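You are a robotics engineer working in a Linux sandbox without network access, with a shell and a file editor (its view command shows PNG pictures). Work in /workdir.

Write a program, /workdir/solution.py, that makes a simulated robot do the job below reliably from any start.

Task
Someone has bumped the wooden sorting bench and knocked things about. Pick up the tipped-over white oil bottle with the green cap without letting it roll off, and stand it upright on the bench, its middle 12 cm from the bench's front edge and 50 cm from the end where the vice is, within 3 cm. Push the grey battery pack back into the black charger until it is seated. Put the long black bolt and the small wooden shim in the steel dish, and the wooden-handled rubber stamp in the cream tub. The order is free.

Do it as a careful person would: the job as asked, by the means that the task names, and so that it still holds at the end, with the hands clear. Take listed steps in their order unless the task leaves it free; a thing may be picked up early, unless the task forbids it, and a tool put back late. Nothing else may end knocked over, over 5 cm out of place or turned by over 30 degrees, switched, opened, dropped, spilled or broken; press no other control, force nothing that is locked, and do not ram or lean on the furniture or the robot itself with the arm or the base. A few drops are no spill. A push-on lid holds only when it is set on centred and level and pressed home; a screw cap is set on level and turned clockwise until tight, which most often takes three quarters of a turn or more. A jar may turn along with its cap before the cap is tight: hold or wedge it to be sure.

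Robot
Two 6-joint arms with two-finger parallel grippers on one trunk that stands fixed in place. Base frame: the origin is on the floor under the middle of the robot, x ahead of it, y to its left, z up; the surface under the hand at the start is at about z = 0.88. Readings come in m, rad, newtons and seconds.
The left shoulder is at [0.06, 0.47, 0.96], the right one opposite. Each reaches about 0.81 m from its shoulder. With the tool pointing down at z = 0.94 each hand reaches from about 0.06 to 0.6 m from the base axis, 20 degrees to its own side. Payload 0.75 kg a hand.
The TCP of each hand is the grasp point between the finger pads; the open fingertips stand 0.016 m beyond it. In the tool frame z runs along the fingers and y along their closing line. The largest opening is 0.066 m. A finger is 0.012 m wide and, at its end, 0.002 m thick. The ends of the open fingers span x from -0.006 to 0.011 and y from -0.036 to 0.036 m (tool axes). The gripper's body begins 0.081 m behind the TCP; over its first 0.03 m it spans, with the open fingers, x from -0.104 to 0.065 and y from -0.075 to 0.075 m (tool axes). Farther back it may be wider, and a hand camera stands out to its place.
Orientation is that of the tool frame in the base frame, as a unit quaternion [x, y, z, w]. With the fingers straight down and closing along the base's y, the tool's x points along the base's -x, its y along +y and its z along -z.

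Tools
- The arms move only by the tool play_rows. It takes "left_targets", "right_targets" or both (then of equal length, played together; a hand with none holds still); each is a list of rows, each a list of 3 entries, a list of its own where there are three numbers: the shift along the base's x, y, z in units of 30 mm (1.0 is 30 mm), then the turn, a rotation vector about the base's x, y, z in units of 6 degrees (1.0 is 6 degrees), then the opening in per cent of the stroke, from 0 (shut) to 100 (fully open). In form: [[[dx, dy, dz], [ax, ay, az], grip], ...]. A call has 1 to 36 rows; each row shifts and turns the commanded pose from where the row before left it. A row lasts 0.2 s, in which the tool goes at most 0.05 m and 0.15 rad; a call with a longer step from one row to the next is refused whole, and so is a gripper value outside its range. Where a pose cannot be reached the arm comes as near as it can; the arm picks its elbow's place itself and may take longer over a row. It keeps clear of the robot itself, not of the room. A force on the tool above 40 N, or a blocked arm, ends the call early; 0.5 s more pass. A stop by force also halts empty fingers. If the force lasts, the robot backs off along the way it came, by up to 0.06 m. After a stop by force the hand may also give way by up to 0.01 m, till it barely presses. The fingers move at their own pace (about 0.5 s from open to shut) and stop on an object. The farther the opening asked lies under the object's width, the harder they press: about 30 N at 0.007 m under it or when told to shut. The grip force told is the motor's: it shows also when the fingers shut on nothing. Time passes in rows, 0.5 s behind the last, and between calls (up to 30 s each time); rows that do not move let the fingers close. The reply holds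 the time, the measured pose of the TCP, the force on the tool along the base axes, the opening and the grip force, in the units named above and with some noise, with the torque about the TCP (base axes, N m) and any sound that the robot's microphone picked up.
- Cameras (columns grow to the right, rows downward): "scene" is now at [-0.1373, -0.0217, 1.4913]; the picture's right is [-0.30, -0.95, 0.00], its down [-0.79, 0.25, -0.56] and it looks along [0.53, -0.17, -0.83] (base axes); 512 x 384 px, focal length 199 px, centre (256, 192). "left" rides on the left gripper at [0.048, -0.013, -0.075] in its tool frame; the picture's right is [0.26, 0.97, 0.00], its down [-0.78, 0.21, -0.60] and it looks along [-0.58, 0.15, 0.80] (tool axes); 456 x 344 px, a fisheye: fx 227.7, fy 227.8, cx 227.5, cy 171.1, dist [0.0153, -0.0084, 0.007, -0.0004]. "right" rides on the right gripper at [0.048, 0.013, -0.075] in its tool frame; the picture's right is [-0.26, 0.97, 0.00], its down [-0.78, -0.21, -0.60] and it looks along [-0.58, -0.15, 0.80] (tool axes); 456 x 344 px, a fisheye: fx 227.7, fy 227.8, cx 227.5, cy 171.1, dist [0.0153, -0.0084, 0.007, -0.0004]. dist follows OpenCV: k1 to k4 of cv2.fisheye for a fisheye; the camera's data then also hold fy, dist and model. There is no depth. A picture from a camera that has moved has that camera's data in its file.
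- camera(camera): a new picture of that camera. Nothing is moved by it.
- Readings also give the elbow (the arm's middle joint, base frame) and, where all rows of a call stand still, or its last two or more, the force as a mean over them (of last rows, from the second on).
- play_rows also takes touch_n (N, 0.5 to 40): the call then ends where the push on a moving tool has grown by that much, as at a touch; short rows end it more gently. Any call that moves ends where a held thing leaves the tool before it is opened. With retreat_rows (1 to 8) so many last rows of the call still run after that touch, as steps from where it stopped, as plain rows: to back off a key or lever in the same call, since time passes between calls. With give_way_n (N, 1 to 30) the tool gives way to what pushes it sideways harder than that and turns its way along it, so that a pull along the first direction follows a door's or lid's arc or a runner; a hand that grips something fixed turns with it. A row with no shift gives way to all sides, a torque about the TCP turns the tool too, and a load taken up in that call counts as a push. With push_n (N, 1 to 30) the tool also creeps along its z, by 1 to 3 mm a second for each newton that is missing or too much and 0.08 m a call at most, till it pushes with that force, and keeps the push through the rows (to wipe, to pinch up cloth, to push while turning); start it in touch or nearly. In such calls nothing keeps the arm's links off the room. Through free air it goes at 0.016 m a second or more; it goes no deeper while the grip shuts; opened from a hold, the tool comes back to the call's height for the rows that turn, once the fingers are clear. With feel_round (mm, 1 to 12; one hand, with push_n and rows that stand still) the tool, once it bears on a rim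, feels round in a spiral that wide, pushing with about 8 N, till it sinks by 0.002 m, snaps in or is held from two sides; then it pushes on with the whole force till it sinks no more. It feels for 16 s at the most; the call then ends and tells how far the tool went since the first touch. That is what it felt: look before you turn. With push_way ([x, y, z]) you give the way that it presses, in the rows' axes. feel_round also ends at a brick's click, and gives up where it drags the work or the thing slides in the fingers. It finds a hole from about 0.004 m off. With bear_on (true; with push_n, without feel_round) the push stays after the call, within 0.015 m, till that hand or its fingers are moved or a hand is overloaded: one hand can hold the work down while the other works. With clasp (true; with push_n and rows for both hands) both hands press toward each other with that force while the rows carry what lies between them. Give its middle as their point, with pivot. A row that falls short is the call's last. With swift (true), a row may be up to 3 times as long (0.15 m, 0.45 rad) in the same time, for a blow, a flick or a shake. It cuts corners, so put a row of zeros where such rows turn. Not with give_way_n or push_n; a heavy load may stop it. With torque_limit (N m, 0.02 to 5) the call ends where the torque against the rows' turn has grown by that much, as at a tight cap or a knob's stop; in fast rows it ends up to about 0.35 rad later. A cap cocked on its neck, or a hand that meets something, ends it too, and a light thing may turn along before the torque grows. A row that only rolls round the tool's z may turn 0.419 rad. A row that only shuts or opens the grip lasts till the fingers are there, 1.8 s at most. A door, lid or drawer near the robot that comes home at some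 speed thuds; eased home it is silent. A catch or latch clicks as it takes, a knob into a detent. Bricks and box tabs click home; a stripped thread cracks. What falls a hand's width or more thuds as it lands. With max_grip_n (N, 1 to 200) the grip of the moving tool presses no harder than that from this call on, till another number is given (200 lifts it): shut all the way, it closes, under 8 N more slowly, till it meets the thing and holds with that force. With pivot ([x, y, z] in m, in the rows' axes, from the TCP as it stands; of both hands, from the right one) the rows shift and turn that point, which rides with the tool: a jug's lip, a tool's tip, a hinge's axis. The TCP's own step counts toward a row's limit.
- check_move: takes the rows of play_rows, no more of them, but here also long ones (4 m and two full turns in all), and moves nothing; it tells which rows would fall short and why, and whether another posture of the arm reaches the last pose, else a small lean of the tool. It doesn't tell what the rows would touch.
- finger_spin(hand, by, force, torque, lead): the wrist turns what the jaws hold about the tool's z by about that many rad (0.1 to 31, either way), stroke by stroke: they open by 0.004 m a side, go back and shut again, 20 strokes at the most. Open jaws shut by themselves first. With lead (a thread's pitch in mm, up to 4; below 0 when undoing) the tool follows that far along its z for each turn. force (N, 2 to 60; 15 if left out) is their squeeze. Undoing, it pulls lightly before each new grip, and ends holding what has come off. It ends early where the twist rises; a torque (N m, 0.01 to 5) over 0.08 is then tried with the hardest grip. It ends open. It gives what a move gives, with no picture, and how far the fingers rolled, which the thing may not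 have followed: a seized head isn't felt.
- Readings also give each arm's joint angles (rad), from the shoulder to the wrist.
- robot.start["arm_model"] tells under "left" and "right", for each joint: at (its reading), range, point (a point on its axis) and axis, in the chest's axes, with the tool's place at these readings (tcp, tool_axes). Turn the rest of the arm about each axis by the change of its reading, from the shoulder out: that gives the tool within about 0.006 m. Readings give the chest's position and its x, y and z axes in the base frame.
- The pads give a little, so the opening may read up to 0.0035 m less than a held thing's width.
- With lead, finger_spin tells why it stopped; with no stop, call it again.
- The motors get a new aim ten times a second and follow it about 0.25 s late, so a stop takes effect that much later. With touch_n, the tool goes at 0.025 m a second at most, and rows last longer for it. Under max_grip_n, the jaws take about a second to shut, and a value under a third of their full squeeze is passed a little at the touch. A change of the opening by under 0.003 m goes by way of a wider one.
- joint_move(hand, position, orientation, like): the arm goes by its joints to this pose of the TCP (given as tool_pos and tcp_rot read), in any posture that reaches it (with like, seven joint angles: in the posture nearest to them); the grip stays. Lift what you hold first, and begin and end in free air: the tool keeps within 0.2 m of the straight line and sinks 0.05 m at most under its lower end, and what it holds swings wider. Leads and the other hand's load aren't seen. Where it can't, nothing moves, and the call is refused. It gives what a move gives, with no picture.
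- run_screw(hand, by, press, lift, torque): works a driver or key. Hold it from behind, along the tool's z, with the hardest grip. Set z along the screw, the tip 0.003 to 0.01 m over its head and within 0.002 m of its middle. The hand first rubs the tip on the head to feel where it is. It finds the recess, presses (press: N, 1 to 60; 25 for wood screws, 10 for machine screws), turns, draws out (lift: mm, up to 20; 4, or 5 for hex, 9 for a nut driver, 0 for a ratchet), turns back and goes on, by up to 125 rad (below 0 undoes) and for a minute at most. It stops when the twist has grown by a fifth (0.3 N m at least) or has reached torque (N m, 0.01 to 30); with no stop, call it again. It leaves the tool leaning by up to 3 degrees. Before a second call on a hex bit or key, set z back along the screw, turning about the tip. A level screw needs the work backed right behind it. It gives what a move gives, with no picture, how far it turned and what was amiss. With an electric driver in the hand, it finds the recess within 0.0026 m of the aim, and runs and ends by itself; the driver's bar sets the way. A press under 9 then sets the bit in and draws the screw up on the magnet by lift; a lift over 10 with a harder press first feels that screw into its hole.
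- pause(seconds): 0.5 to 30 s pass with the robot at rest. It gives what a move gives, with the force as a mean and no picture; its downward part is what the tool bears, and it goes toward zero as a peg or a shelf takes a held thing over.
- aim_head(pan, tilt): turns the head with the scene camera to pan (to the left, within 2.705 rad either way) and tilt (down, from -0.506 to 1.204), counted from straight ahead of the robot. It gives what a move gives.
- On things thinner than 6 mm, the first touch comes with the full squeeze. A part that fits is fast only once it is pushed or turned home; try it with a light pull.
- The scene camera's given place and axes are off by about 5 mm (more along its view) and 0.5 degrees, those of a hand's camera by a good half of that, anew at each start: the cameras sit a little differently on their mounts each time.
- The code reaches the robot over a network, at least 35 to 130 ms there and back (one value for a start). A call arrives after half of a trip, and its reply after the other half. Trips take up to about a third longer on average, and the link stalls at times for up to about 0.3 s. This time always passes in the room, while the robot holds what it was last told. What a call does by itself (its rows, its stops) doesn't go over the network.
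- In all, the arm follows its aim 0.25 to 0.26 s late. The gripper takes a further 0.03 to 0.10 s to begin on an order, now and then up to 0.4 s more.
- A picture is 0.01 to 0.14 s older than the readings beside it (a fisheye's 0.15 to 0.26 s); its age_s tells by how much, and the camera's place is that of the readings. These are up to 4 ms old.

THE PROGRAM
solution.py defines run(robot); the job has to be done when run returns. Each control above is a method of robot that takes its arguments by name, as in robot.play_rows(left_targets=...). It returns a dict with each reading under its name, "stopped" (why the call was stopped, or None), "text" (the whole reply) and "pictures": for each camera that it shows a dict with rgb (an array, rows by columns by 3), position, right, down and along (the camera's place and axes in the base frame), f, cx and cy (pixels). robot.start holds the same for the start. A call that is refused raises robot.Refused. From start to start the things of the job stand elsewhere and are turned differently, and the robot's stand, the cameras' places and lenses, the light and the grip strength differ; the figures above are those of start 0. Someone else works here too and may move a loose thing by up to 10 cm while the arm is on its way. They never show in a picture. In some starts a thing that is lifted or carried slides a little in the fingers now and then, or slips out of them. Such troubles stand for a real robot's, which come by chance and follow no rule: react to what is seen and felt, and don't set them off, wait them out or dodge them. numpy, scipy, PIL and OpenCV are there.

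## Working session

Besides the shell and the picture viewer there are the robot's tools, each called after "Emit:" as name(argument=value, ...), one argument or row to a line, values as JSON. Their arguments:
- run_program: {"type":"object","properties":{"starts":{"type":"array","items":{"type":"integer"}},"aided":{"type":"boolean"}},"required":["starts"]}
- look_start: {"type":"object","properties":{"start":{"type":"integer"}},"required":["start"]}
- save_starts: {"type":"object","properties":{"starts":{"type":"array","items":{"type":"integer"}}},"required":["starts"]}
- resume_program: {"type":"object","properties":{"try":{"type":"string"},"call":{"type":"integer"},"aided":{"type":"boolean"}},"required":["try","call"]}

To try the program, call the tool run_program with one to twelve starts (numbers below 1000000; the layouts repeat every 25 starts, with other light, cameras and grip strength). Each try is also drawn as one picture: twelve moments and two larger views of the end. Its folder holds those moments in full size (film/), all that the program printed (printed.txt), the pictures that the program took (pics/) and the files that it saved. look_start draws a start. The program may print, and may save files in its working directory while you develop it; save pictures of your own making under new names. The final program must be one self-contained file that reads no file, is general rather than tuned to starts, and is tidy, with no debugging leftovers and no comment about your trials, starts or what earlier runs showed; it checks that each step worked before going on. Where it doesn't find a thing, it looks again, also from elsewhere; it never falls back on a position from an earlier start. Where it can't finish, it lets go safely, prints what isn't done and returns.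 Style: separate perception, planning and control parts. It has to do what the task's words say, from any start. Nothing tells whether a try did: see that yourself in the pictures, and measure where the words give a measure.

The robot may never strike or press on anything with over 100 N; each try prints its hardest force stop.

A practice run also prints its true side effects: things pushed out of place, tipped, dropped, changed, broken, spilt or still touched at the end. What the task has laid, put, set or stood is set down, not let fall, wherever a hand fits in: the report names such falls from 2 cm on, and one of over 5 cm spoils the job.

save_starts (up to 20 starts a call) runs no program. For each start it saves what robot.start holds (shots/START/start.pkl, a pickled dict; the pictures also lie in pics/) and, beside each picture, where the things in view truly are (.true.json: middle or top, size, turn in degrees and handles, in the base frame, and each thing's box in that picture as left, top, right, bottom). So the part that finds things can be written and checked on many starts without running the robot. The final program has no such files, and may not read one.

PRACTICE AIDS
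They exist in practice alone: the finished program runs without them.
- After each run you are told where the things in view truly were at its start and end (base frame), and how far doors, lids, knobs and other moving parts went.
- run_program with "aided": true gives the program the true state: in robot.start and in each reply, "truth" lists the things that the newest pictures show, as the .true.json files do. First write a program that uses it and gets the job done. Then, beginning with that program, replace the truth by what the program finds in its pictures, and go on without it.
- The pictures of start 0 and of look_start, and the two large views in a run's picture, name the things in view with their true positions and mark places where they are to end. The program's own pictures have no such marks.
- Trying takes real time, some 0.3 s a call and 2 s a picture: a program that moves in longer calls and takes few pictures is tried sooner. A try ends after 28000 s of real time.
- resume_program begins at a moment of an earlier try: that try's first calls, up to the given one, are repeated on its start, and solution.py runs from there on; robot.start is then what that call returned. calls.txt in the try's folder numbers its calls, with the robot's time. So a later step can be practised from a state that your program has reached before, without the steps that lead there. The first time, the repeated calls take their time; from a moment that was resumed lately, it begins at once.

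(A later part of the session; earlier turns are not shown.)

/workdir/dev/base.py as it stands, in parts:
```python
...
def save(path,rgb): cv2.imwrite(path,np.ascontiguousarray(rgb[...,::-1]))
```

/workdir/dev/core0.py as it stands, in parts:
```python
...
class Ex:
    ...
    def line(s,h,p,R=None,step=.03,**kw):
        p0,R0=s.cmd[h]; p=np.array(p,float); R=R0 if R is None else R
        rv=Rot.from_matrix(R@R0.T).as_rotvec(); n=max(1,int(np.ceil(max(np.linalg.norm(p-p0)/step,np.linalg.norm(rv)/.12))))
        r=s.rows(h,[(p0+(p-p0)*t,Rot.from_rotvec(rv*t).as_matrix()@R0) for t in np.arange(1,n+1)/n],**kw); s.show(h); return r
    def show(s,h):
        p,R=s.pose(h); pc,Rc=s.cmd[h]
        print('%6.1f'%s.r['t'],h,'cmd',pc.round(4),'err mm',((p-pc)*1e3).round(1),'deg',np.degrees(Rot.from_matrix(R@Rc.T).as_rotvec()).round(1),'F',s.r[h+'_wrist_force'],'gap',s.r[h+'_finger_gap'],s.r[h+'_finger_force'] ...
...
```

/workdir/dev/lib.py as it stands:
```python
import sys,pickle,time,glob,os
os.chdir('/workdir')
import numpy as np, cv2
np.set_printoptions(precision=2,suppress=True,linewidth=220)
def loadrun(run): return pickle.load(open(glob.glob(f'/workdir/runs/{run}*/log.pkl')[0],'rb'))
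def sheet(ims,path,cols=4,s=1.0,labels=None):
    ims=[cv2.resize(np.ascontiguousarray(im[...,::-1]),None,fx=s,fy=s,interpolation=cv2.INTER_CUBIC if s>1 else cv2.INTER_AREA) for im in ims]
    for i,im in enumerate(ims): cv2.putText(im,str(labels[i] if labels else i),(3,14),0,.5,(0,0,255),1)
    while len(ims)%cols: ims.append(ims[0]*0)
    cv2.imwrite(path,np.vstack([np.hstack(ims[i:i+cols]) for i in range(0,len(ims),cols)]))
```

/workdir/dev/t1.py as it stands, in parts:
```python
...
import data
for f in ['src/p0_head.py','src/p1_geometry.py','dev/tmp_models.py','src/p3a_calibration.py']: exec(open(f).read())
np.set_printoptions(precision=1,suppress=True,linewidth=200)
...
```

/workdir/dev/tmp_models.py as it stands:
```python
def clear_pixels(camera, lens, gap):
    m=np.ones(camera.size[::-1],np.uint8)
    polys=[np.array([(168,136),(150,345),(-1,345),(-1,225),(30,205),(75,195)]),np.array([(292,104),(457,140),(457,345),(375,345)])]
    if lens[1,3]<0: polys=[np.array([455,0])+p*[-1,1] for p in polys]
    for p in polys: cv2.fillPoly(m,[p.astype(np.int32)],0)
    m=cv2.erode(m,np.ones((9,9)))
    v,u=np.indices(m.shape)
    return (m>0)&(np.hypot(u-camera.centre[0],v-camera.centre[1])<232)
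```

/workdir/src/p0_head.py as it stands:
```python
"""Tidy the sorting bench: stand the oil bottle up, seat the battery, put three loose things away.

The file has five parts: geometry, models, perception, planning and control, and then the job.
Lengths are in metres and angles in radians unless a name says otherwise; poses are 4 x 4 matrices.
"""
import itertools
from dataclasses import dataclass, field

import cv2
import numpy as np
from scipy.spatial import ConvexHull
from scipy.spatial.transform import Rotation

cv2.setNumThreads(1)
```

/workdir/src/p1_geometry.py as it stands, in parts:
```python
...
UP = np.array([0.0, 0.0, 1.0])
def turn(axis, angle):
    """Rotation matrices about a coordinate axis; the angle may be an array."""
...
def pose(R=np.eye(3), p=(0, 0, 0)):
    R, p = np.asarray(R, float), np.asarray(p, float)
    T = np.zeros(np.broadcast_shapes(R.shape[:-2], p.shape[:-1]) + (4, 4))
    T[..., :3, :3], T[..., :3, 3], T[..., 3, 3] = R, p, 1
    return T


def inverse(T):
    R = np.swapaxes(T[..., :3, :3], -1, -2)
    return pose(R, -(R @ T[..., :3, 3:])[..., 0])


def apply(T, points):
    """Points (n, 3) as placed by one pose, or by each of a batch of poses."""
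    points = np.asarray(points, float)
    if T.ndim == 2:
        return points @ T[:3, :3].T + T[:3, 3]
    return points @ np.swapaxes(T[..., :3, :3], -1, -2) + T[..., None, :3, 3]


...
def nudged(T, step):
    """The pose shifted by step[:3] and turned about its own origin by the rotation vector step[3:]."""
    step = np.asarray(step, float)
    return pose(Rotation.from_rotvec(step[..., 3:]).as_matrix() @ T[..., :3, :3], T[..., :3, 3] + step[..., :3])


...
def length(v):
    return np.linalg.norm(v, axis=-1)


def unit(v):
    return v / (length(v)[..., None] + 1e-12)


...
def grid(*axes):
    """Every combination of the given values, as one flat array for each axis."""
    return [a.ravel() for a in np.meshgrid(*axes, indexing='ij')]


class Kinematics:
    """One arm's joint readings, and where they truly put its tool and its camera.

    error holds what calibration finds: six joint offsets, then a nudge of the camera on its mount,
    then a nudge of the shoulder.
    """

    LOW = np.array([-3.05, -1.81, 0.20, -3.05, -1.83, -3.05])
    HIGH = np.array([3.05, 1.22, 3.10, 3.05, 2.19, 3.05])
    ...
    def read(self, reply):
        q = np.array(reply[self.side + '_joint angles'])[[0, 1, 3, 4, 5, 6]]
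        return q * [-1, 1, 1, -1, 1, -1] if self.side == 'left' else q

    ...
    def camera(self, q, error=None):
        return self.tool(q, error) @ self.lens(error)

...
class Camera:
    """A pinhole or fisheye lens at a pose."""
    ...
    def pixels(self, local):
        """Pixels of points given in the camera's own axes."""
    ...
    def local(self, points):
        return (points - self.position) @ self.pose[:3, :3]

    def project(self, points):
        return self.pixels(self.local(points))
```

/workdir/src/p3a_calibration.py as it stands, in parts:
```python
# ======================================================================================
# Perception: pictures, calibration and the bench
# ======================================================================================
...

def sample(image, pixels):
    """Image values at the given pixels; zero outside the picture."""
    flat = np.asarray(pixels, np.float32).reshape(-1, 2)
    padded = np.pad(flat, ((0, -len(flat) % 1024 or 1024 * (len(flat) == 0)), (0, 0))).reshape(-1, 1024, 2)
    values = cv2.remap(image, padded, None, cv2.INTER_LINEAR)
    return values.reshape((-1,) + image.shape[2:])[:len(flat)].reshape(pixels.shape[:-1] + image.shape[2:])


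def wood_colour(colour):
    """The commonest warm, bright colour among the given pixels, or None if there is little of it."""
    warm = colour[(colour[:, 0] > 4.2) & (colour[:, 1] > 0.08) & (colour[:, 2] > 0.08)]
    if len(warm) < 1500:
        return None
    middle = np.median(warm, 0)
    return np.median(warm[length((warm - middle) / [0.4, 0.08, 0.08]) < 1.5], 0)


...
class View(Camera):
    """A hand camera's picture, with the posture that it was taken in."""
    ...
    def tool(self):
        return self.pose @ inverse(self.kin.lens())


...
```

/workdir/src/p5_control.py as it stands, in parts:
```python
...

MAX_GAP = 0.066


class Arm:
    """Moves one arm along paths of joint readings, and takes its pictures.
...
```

View /workdir/tmp/a.png

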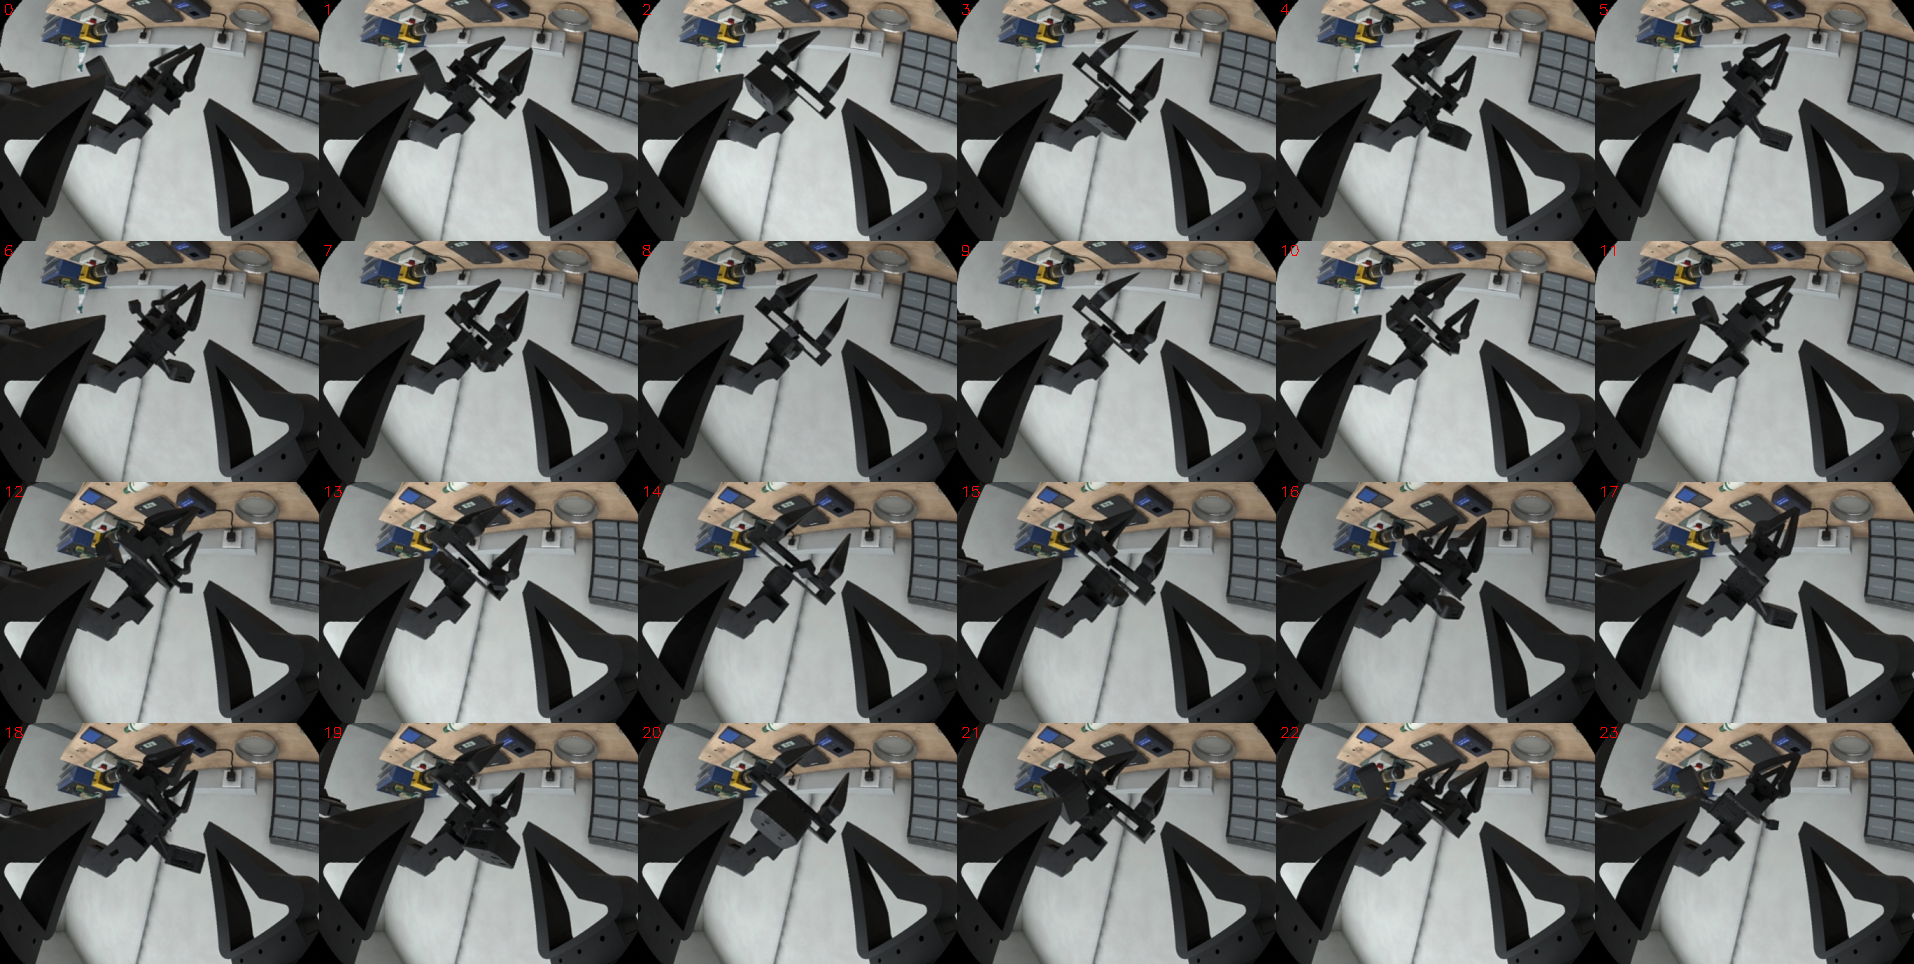

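View /workdir/tmp/b.png

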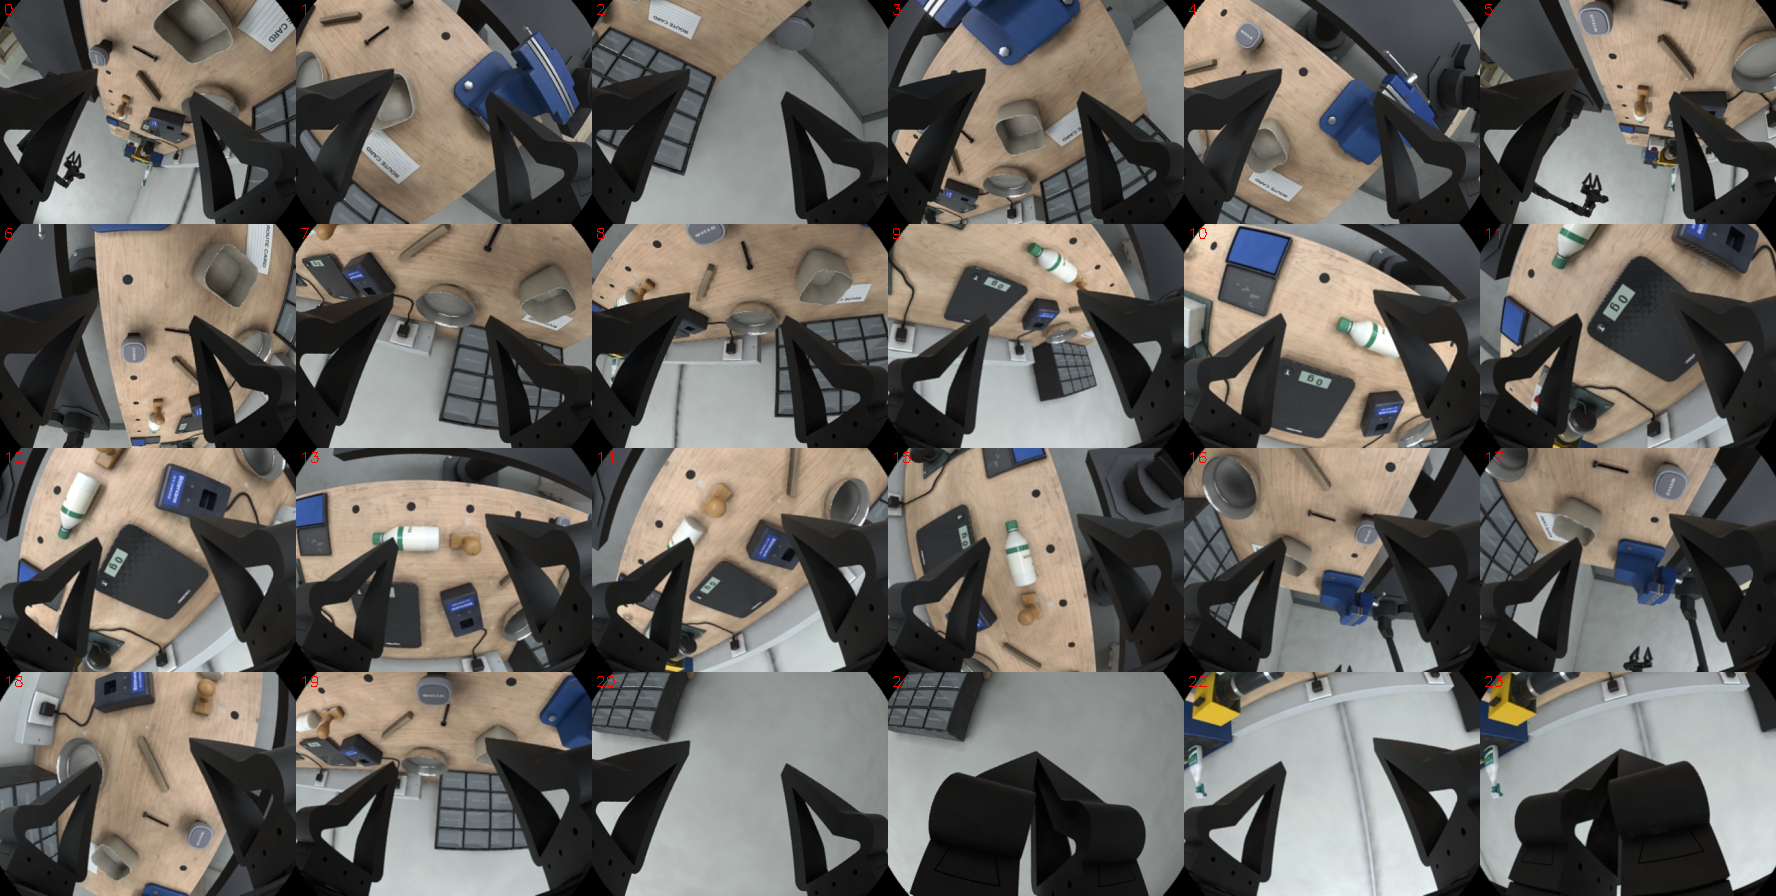

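```bash
cd /workdir; cat > dev/carve.py <<'E'
exec(open('/workdir/dev/lib.py').read())
for f in ['src/p0_head.py','src/p1_geometry.py','dev/tmp_models.py','src/p3a_calibration.py']: exec(open(f).read())
from scipy.optimize import minimize
D=loadrun('006'); P=[l for l in D['log'] if l['kind']=='pic']; st=D['start']
K={h:Kinematics(h,st) for h in ('right','left')}
K['left'].error=P[0]['error']; K['right'].error=P[15]['error']
cam=Camera(st['pictures']['left'],None)
S=P[34:]
bg=np.max([l['rgb'].mean(-1) for l in S[:12]],0),np.max([l['rgb'].mean(-1) for l in S[12:]],0)
M=[((l['rgb'].mean(-1)>np.maximum(.5*bg[i//12]+15,75))).astype(np.float32) for i,l in enumerate(S)]
def rel(i,x): return inverse(nudged(K['left'].camera(S[i]['q']),x[6*(i//12):6*(i//12)+6]))@K['right'].tool(S[i]['other'])
def carve(pts,x,idx):
    c=np.zeros(len(pts),np.float32)
    for i in idx: c+=sample(M[i],cam.pixels(apply(rel(i,x),pts).astype(np.float32)))
    return c
x=np.zeros(12)
pts=np.c_[tuple(grid(np.arange(-.12,.09,.002),np.arange(-.09,.09,.002),np.arange(-.16,.03,.002)))].astype(np.float32)
c=carve(pts,x,range(24)); pts=pts[(c<5)&(pts[:,2]>-.1)][::3]; print(len(pts))
def f(y): 
    x=np.r_[y[:3],0,0,0,y[3:],0,0,0]*1e-3
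    return -np.exp(-carve(pts,x,range(24))).sum()*(1-.002*(y**2).sum())
r=minimize(f,np.zeros(6),method='Powell',options=dict(maxfev=250,xtol=.1)); print(r.x,r.fun,f(np.zeros(6)))
x=np.r_[r.x[:3],0,0,0,r.x[3:],0,0,0]*1e-3
xs,ys,zs=np.arange(-.12,.09,.001),np.arange(-.09,.09,.001),np.arange(-.23,.03,.001)
V=np.zeros((len(xs),len(ys),len(zs)),bool)
for k,z in enumerate(zs):
    a,b=grid(xs,ys); V[:,:,k]=(carve(np.c_[a,b,0*a+z],x,range(24))<1.2).reshape(len(xs),len(ys))
np.save('tmp/vox.npy',V)
def panel(A,u,v,name):
    im=cv2.resize(np.clip(255-np.where(A>0,60+A*4,0),0,255).astype(np.uint8),None,fx=4,fy=4,interpolation=cv2.INTER_NEAREST); im=cv2.cvtColor(im,cv2.COLOR_GRAY2BGR)
    for i,t in enumerate(u):
        if round(t*1e3)%10==0: cv2.line(im,(0,4*i+2),(im.shape[1],4*i+2),(0,0,255) if abs(t)<1e-6 else (255,160,80),1); cv2.putText(im,'%d'%round(t*1e3),(0,4*i),0,.35,(0,0,200))
    for i,t in enumerate(v):
        if round(t*1e3)%10==0: cv2.line(im,(4*i+2,0),(4*i+2,im.shape[0]),(0,0,255) if abs(t)<1e-6 else (255,160,80),1); cv2.putText(im,'%d'%round(t*1e3),(4*i-8,im.shape[0]-3),0,.35,(0,0,200))
    return im
cv2.imwrite('tmp/a.png',np.hstack([panel(V.sum(1).T,zs,xs,''),panel(V.sum(0).T,zs,ys,'')]))
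E
python3 dev/carve.py
```

```text
13221
[-1.06  0.47 -1.27 -0.77  1.03 -1.11] -6808.837651338718 -6393.02001953125
```

View /workdir/tmp/a.png

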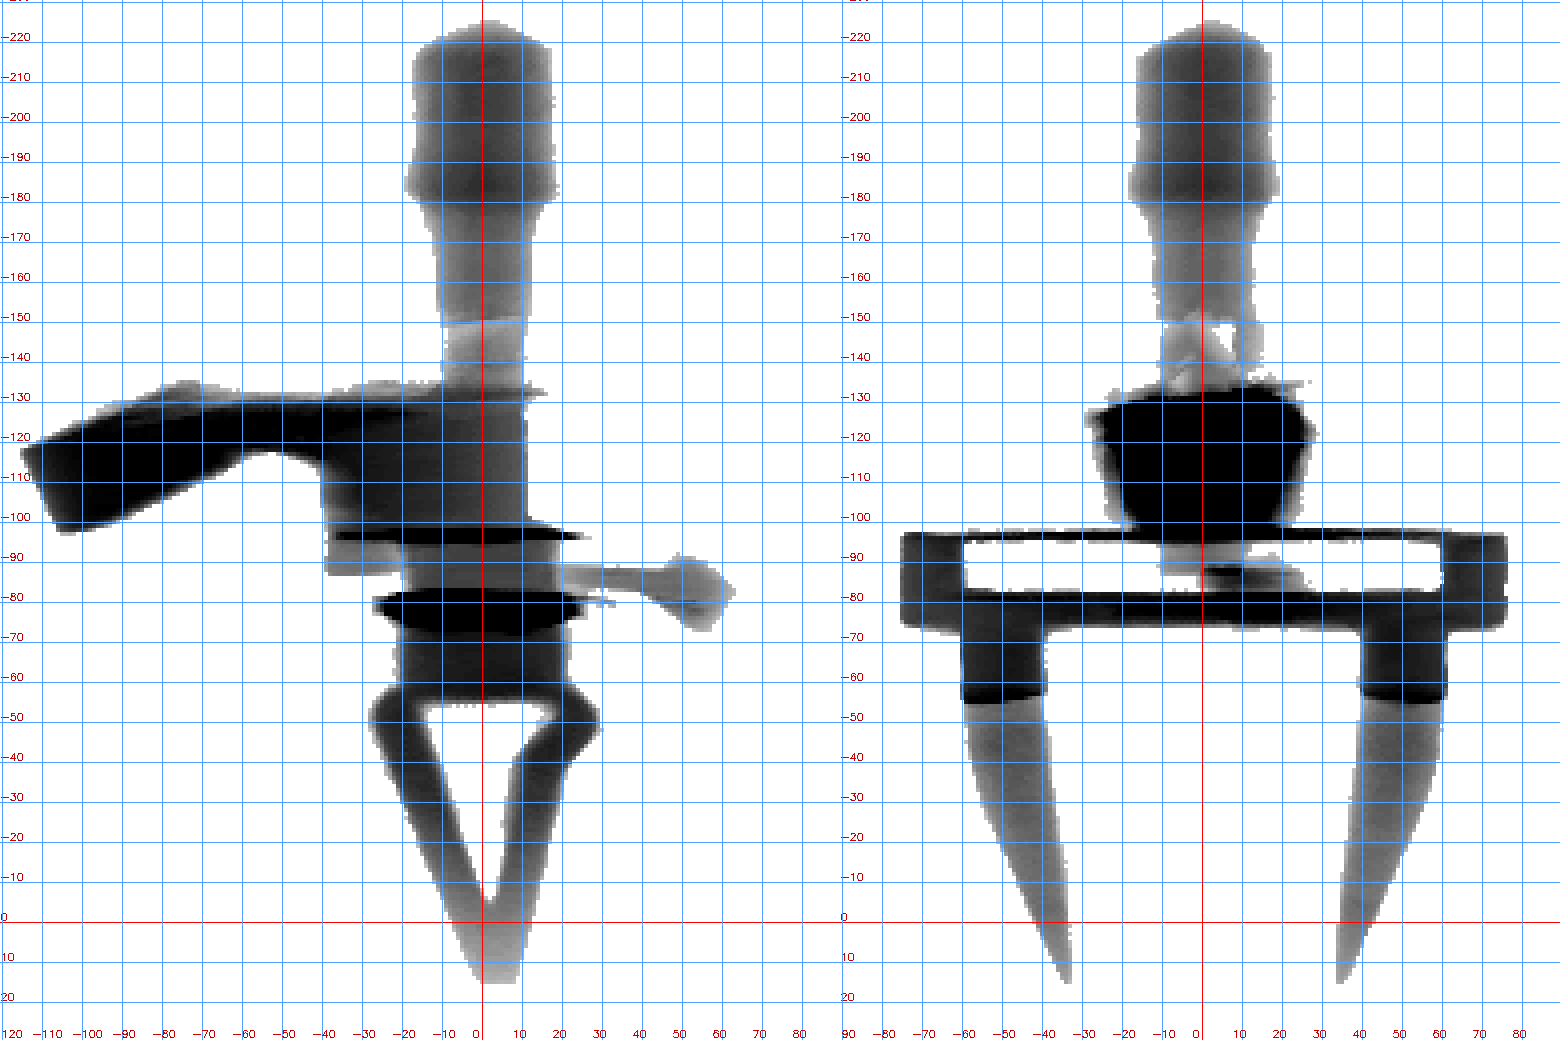

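```bash
cd /workdir; cat > src/p2a_solids.py <<'E'
# ======================================================================================
# Models: the shapes of the things, of the bench's fittings and of the gripper
# ======================================================================================

MM = 0.001
FAR = 0.06
MAX_GAP = 0.066
WOOD, WHITE, GREEN, ORANGE, OLIVE, BLACK, GREY, CREAM, STEEL, SLATE, BLUE, OTHER = range(12)


class Solid:
    """A profile swept round a core rectangle: a box, a rounded block, a bowl or a body of revolution.

    The profile runs from the bottom outward and up, as (distance from the core, height, material of the
    surface from there on). The first and the last point are closed by flat faces. All sizes are in mm.
    """

    SPACING = 5 * MM

    def __init__(self, core, profile, at=(0, 0), underside=None):
        self.core, self.at = np.array(core) * MM, np.array([*at, 0]) * MM
        self.profile = np.array([p[:2] for p in profile]) * MM
        self.materials = [profile[0][2] if underside is None else underside] + [p[2] for p in profile]
        self.corner = np.array([-FAR, self.profile[:, 1].min() - FAR])
        outline = np.vstack([[-1, self.profile[0, 1]], self.profile, [-1, self.profile[-1, 1]]])
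        out, up = (np.arange(low, high + FAR, MM) for low, high in zip(self.corner, self.profile.max(0)))
        cells = np.stack(np.meshgrid(out, up), -1)
        nearest, inside = np.full(cells.shape[:2], FAR), np.zeros(cells.shape[:2], bool)
        for a, b in zip(outline, outline[1:]):
            along = np.clip((cells - a) @ (b - a) / ((b - a) @ (b - a)), 0, 1)
            nearest = np.minimum(nearest, length(cells - a - along[..., None] * (b - a)))
            if a[1] != b[1]:
                crossing = a[0] + (cells[..., 1] - a[1]) * (b[0] - a[0]) / (b[1] - a[1])
                inside ^= ((a[1] > cells[..., 1]) != (b[1] > cells[..., 1])) & (cells[..., 0] < crossing)
        self.table = (np.where(inside, -nearest, nearest) - FAR).astype(np.float32)

    def distance(self, points):
        """Signed distance to the surface, up to FAR."""
        dx, dy = (np.abs(points[..., i] - self.at[i]) - self.core[i] for i in (X, Y))
        out = np.hypot(np.maximum(dx, 0), np.maximum(dy, 0)) + np.clip(np.maximum(dx, dy), -FAR + MM, 0)
        return sample(self.table, (np.stack([out, points[..., Z]], -1) - self.corner) / MM) + FAR

    def _ring(self):
        """Points round the core and the outward direction at each."""
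        steps = int(np.clip(self.profile[:, 0].max() / 0.003 + 2, 2, 12))
        corners = self.core * [[1, 1], [-1, 1], [-1, -1], [1, -1], [1, 1]]
        ring = []
        for k, (here, ahead) in enumerate(zip(corners, corners[1:])):
            ring += [[*here, (k + i / steps) * np.pi / 2] for i in range(steps)]
            count = int(np.ceil(length(ahead - here) / self.SPACING))
            ring += [[*(here + (ahead - here) * i / count), (k + 1) * np.pi / 2] for i in range(count)]
        ring = np.array(ring)
        return ring[:, :2], np.c_[np.cos(ring[:, 2]), np.sin(ring[:, 2])]

    def mesh(self):
        """Vertices (levels, ring, 3), and the material of the band above each level."""
        knots = np.vstack([[0, self.profile[0, 1], 0], np.c_[self.profile, np.ones(len(self.profile))],
                           [0, self.profile[-1, 1], 0]])
        levels, materials = [], []
        for a, b, material in zip(knots, knots[1:], self.materials):
            count = int(np.ceil(length((b - a) * [1, 1, self.core.max()]) / self.SPACING))
            levels += list(np.linspace(a, b, count, endpoint=False))
            materials += [material] * count
        out, up, scale = np.array(levels + [knots[-1]]).T[:, :, None, None]
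        core, outward = self._ring()
        flat = scale * core + out * outward
        return np.concatenate([flat, np.broadcast_to(up, flat.shape[:2] + (1,))], -1) + self.at, np.array(materials)


def block(x, y, z):
    """A box between the given bounds, in mm."""
    return Solid([np.ptp(x) / 2 - 1, np.ptp(y) / 2 - 1], [(1, z[0], OTHER), (1, z[1], OTHER)], (np.mean(x), np.mean(y)))


class Shape:
    """Solids that make up one body."""

    def __init__(self, *solids):
        self.solids = solids
        reach = [np.r_[s.core + s.profile[:, 0].max(), 0] for s in solids]
        low = np.min([s.at - r + UP * s.profile[:, 1].min() for s, r in zip(solids, reach)], 0)
        high = np.max([s.at + r + UP * s.profile[:, 1].max() for s, r in zip(solids, reach)], 0)
        self.middle, self.half = (low + high) / 2, (high - low) / 2

    def distance(self, points):
        return np.min([solid.distance(points) for solid in self.solids], 0)


class Model(Shape):
    """A thing of the job: a shape with the faces and edges by which it is recognised.

    rests are the ways it can lie, as (axis, degrees) from upright; symmetry tells how many times it looks
    the same in a turn about its own z (0: always); marks are flat patches and recesses that only show.
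    """

    def __init__(self, *solids, marks=(), rests=((X, 0),), symmetry=1):
        super().__init__(*solids)
        self.symmetry = symmetry
        faces, edges = zip(*[self._features(*solid.mesh()) for solid in solids + tuple(marks)])
        faces, edges = np.vstack(faces), np.vstack(edges)
        faces = faces[(self.distance(faces[:, :3]) > -0.4 * MM) & (faces[:, 6] > 1e-8)]
        for mark in marks:
            faces = faces[(mark.distance(faces[:, :3]) > MM) | (faces[:, 7] == mark.materials[-1])]
        edges = edges[(self.distance(edges[:, :3]) > -0.4 * MM) & (length(edges[:, 3:6]) > 0.3 * MM)]
        self.face_points, self.face_normals, self.face_areas = faces[:, :3], faces[:, 3:6], faces[:, 6]
        self.face_materials = faces[:, 7].astype(int)
        self.edge_points, self.edge_ways = edges[:, :3], edges[:, 3:6]
        self.edge_normals, self.edge_inward = edges[:, 6:12].reshape(-1, 2, 3), edges[:, 12:18].reshape(-1, 2, 3)
        self.edge_materials = edges[:, 18:].astype(int)
        vertices = np.vstack([solid.mesh()[0].reshape(-1, 3) for solid in solids])
        self.hull = vertices[ConvexHull(vertices).vertices]
        self.points = thinned(vertices, 4 * MM)
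        self.rests = [self.resting(turn(axis, np.radians(angle))) for axis, angle in rests]

    def resting(self, R):
        """The pose with these axes that stands on z = 0 with its middle over the origin."""
        return pose(R, [*-(R @ self.middle)[:2], -(self.hull @ R[Z]).min()])

    @staticmethod
    def _features(v, materials):
        ahead = np.roll(v, -1, 1)
        centres = (v[:-1] + v[1:] + ahead[:-1] + ahead[1:]) / 4
        areas = np.cross(ahead[1:] - v[:-1], v[1:] - ahead[:-1]) / 2
        kinds = np.broadcast_to(materials[:, None, None], centres.shape[:2] + (1,))
        face = np.concatenate([centres, unit(areas), length(areas)[..., None], kinds], -1)

        def edges(a, b, f, g):
            middle = (a + b) / 2
            return np.concatenate([middle, b - a, f[..., 3:6], g[..., 3:6], f[..., :3] - middle, g[..., :3] - middle,
                                   f[..., 7:], g[..., 7:]], -1).reshape(-1, 20)

        return face.reshape(-1, 8), np.vstack([edges(v[1:-1], ahead[1:-1], face[:-1], face[1:]),
                                               edges(v[:-1], v[1:], np.roll(face, 1, 1), face)])


def thinned(points, spacing):
    """The outermost point in each cell of a grid."""
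    points = points[np.argsort(-length(points - points.mean(0)))]
    return points[np.unique(np.round(points / spacing).astype(int), axis=0, return_index=True)[1]]


def box_points(a, b, spacing):
    """Points on the faces of the body between two rectangles, each (x from, x to, y from, y to, z) in mm."""
    a, b = np.array(a) * MM, np.array(b) * MM
    points = []
    for x0, x1, y0, y1, z in np.linspace(a, b, int(abs(b[4] - a[4]) / spacing) + 2):
        x, y = grid(np.linspace(x0, x1, int((x1 - x0) / spacing) + 2), np.linspace(y0, y1, int((y1 - y0) / spacing) + 2))
        on_face = np.isin(x, [x0, x1]) | np.isin(y, [y0, y1]) | (z in (a[4], b[4]))
        points.append(np.c_[x, y, np.full(len(x), z)][on_face])
    return np.vstack(points)


class Gripper:
    """The gripper in its tool frame. A finger's y counts from its pad."""

    FINGER = [(-1, 9, 0, 2.5, 16), (-8, 12.5, 0.5, 9, 0), (-21, 20, 4, 23, -30), (-29, 30, 6, 27, -48),
              (-23, 23, 6.5, 28, -60), (-23, 23, 6.5, 28, -73)]
    BODY = [((-24, 24, -76, 76, -73), (-24, 24, -76, 76, -98)), ((-42, 20, -22, 22, -87), (-42, 20, -22, 22, -133)),
            ((-106, -90, -27, 27, -97), (-116, -42, -27, 27, -120)), ((-116, -42, -27, 27, -120), (-80, -42, -27, 27, -135)),
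            ((-25, 25, -28, 28, -133), (-25, 25, -28, 28, -225))]
    CAMERA = ((24, 65, 0, 28, -71), (24, 65, 0, 28, -93))
    PAD = np.array([3, 0, 6]) * MM
    BODY_MARGIN = 5 * MM

    sections = [box_points(a, b, 5 * MM if a[4] > -20 else 9 * MM) for a, b in zip(FINGER, FINGER[1:])]
    body = np.vstack([box_points(a, b, 14 * MM) for a, b in BODY])

    @classmethod
    def fingers(cls, gap):
        """The convex sections of both fingers."""
        return [(section + [0, gap / 2, 0]) * [1, side, 1] for section in cls.sections for side in (1, -1)]

    @classmethod
    def points(cls, kin, gap):
        """Points on the whole gripper, and the extra room that each should keep."""
        fingers = np.vstack(cls.fingers(gap))
        body = np.vstack([cls.body, box_points(*cls.CAMERA, 10 * MM) * [1, -kin.sign, 1]])
        return np.vstack([fingers, body]), np.r_[np.zeros(len(fingers)), np.full(len(body), cls.BODY_MARGIN)]


def clear_pixels(camera, lens, gap):
    """The pixels of a hand camera that show the room: inside the lens's circle and beside the fingers."""
    mask = np.zeros(camera.size[::-1], np.uint8)
    cv2.circle(mask, tuple(camera.centre.astype(int)), 246, 1, -1)
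    mask[[0, -1]] = mask[:, [0, -1]] = 0
    for section in Gripper.fingers(gap):
        pixels = camera.pixels(apply(inverse(lens), section))
        cv2.fillConvexPoly(mask, cv2.convexHull(np.round(pixels).astype(np.int32)), 0)
    return cv2.erode(mask, np.ones((7, 7))) > 0
E
cat > src/p2b_things.py <<'E'
MODELS = {
    'bottle': Model(Solid((0, 0), [(21, 0, WHITE), (23, 2, WHITE), (23, 68, GREEN), (23, 76, WHITE), (23, 84, WHITE),
                                   (11, 104, WHITE), (11, 110, GREEN), (12, 110.5, GREEN), (12, 126, GREEN)]),
                    rests=[(X, 0), (X, 90)], symmetry=0),
    'stamp': Model(Solid((30, 15), [(1, 0, BLACK), (1, 3, ORANGE), (1, 18, ORANGE)]),
                   Solid((0, 0), [(10, 17, ORANGE), (7.5, 28, ORANGE), (7.5, 38, ORANGE), (11, 50, ORANGE),
                                  (14.5, 61, ORANGE), (14, 68, ORANGE), (10, 75, ORANGE), (4, 78, ORANGE)]),
                   rests=[(X, 0), (X, 91), (Y, 104)], symmetry=2),
    'shim': Model(Solid((58.5, 5.5), [(0.5, 0, OLIVE), (0.5, 20, OLIVE)]), rests=[(X, 0), (X, 90)], symmetry=2),
    'bolt': Model(Solid((0, 0), [(5.5, 0, BLACK), (5.5, 5, BLACK), (2.5, 5.1, BLACK), (2.5, 60, BLACK)]),
                  rests=[(X, 93)], symmetry=0),
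    'battery': Model(Solid((11.5, 10), [(3, 0, BLACK), (3, 23, BLACK)]),
                     Solid((10, 7.5), [(12, 22, BLACK), (14.5, 35, GREY), (15, 44, GREY), (13, 50, GREY), (9, 53, GREY)]),
                     rests=[(X, 0), (X, 180), (X, 75), (Y, 73)], symmetry=2),
    'charger': Model(Solid((32, 54.5), [(8, 0, SLATE), (7, 45, SLATE), (5, 48, SLATE)]),
                     marks=[Solid((27.5, 11.5), [(0.5, 47.9, SLATE), (0.5, 48.2, BLUE)], at=(0, -34)),
                            Solid((14.7, 12.5), [(1, 47.9, SLATE), (1, 48.2, BLACK)], at=(0, 26))],
                     rests=[(X, 0), (Y, 91), (Y, -91)]),
    'tub': Model(Solid((22.5, 27.5), [(14, 0, CREAM), (20, 60, CREAM), (17.5, 60, CREAM), (12, 3, CREAM)]), symmetry=2),
    'dish': Model(Solid((0, 0), [(57, 0, OTHER), (71, 39, OTHER), (75, 42, STEEL), (69, 42, STEEL), (54, 3, STEEL)]),
                  symmetry=0),
}

# What is built on the bench, in mm in the bench frame: x inward from the front edge, y along it from the vice's end.
FITTINGS = [Shape(block(*bounds)) for bounds in [
    ((-10, 150), (-215, -45), (0, 25)),  # foot of the vice
    ((-90, 120), (-205, -55), (-40, 125)),  # vice
    ((460, 620), (-415, 0), (0, 320)),  # drawer cabinet
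    ((515, 620), (-1500, -490), (0, 110)),  # cable trunking
    ((480, 520), (-625, -575), (15, 90)),  # the charger's plug
    ((230, 435), (-945, -755), (0, 20)),  # scale
    ((20, 220), (-1090, -970), (0, 20)),  # ink pad
    ((150, 620), (-1500, -1080), (0, 200)),  # motor test rig
    ((610, 680), (-1500, 400), (0, 700)),  # wall
]]
E
python3 - <<'E'
import re
s=open('/workdir/src/p3a_calibration.py').read()
i=s.index('def sample('); j=s.index('def wood_colour')
f=s[i:j]; s=s[:i]+s[j:]
open('/workdir/src/p3a_calibration.py','w').write(s)
g=open('/workdir/src/p1_geometry.py').read()
g=g.replace('class Kinematics:',f+'class Kinematics:')
open('/workdir/src/p1_geometry.py','w').write(g)
c=open('/workdir/src/p5_control.py').read().replace('MAX_GAP = 0.066\n\n\n','\n')
open('/workdir/src/p5_control.py','w').write(c)
E
cat >> dev/lib.py <<'E'
def use(*names):
    for n in names:
        for f in sorted(glob.glob(f'/workdir/src/{n}*.py')): exec(compile(open(f).read(),f,'exec'),globals())
def views_of(D):
    st=D['start']; K={h:Kinematics(h,st) for h in ('right','left')}; V=[]
    for l in D['log']:
        if l['kind']!='pic': continue
        K[l['side']].error=l['error']
        v=View(dict(st['pictures'][l['side']],rgb=l['rgb']),K[l['side']],l['q'],l['gap']); v.pose=l['pose']; v.log=l; V.append(v)
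    return K,V
def wire(im,v,T,s,col=(0,255,0),k=1):
    lo,hi=s.middle-s.half,s.middle+s.half; C=np.c_[tuple(grid(*zip(lo,hi)))]
    for a in range(8):
        for b in range(a):
            if bin(a^b).count('1')==1:
                P=apply(T,np.linspace(C[a],C[b],30)); P=P[v.local(P)[:,2]>0.02]
                if len(P)>1: cv2.polylines(im,[((v.project(P)+.5)*k).astype(np.int32)],False,col,1,cv2.LINE_AA)
E
python3 - <<'E'
exec(open('/workdir/dev/lib.py').read()); t=time.time(); use('p0','p1','p2','p3a'); print(time.time()-t)
for n,m in MODELS.items(): print(n,len(m.face_points),len(m.edge_points),len(m.points),len(m.hull))
D=loadrun('006'); K,V=views_of(D); print(len(Gripper.points(K['left'],.066)[0]))
ims=[]
for i in (1,3,4,7,10,12,15,18,19,24,31,33):
    v=V[i]; im=cv2.resize(v.rgb,None,fx=1.4,fy=1.4,interpolation=cv2.INTER_CUBIC)
    c=cv2.resize(v.clear.astype(np.uint8),None,fx=1.4,fy=1.4); im[(cv2.dilate(c,np.ones((3,3)))-c)>0]=(255,0,0)
    if i<20:
        for f in FITTINGS[:-1]: wire(im,v,D['bench'],f,k=1.4)
    ims.append(im)
sheet(ims,'tmp/a.png',3)
E
```

```text
0.34828639030456543
bottle 1404 2772 980 144
stamp 1156 2240 653 98
shim 1736 3266 446 24
bolt 192 372 62 36
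battery 744 1458 560 176
charger 3004 7040 1830 60
tub 2880 5688 1866 72
dish 2112 4176 1702 96
1631
```

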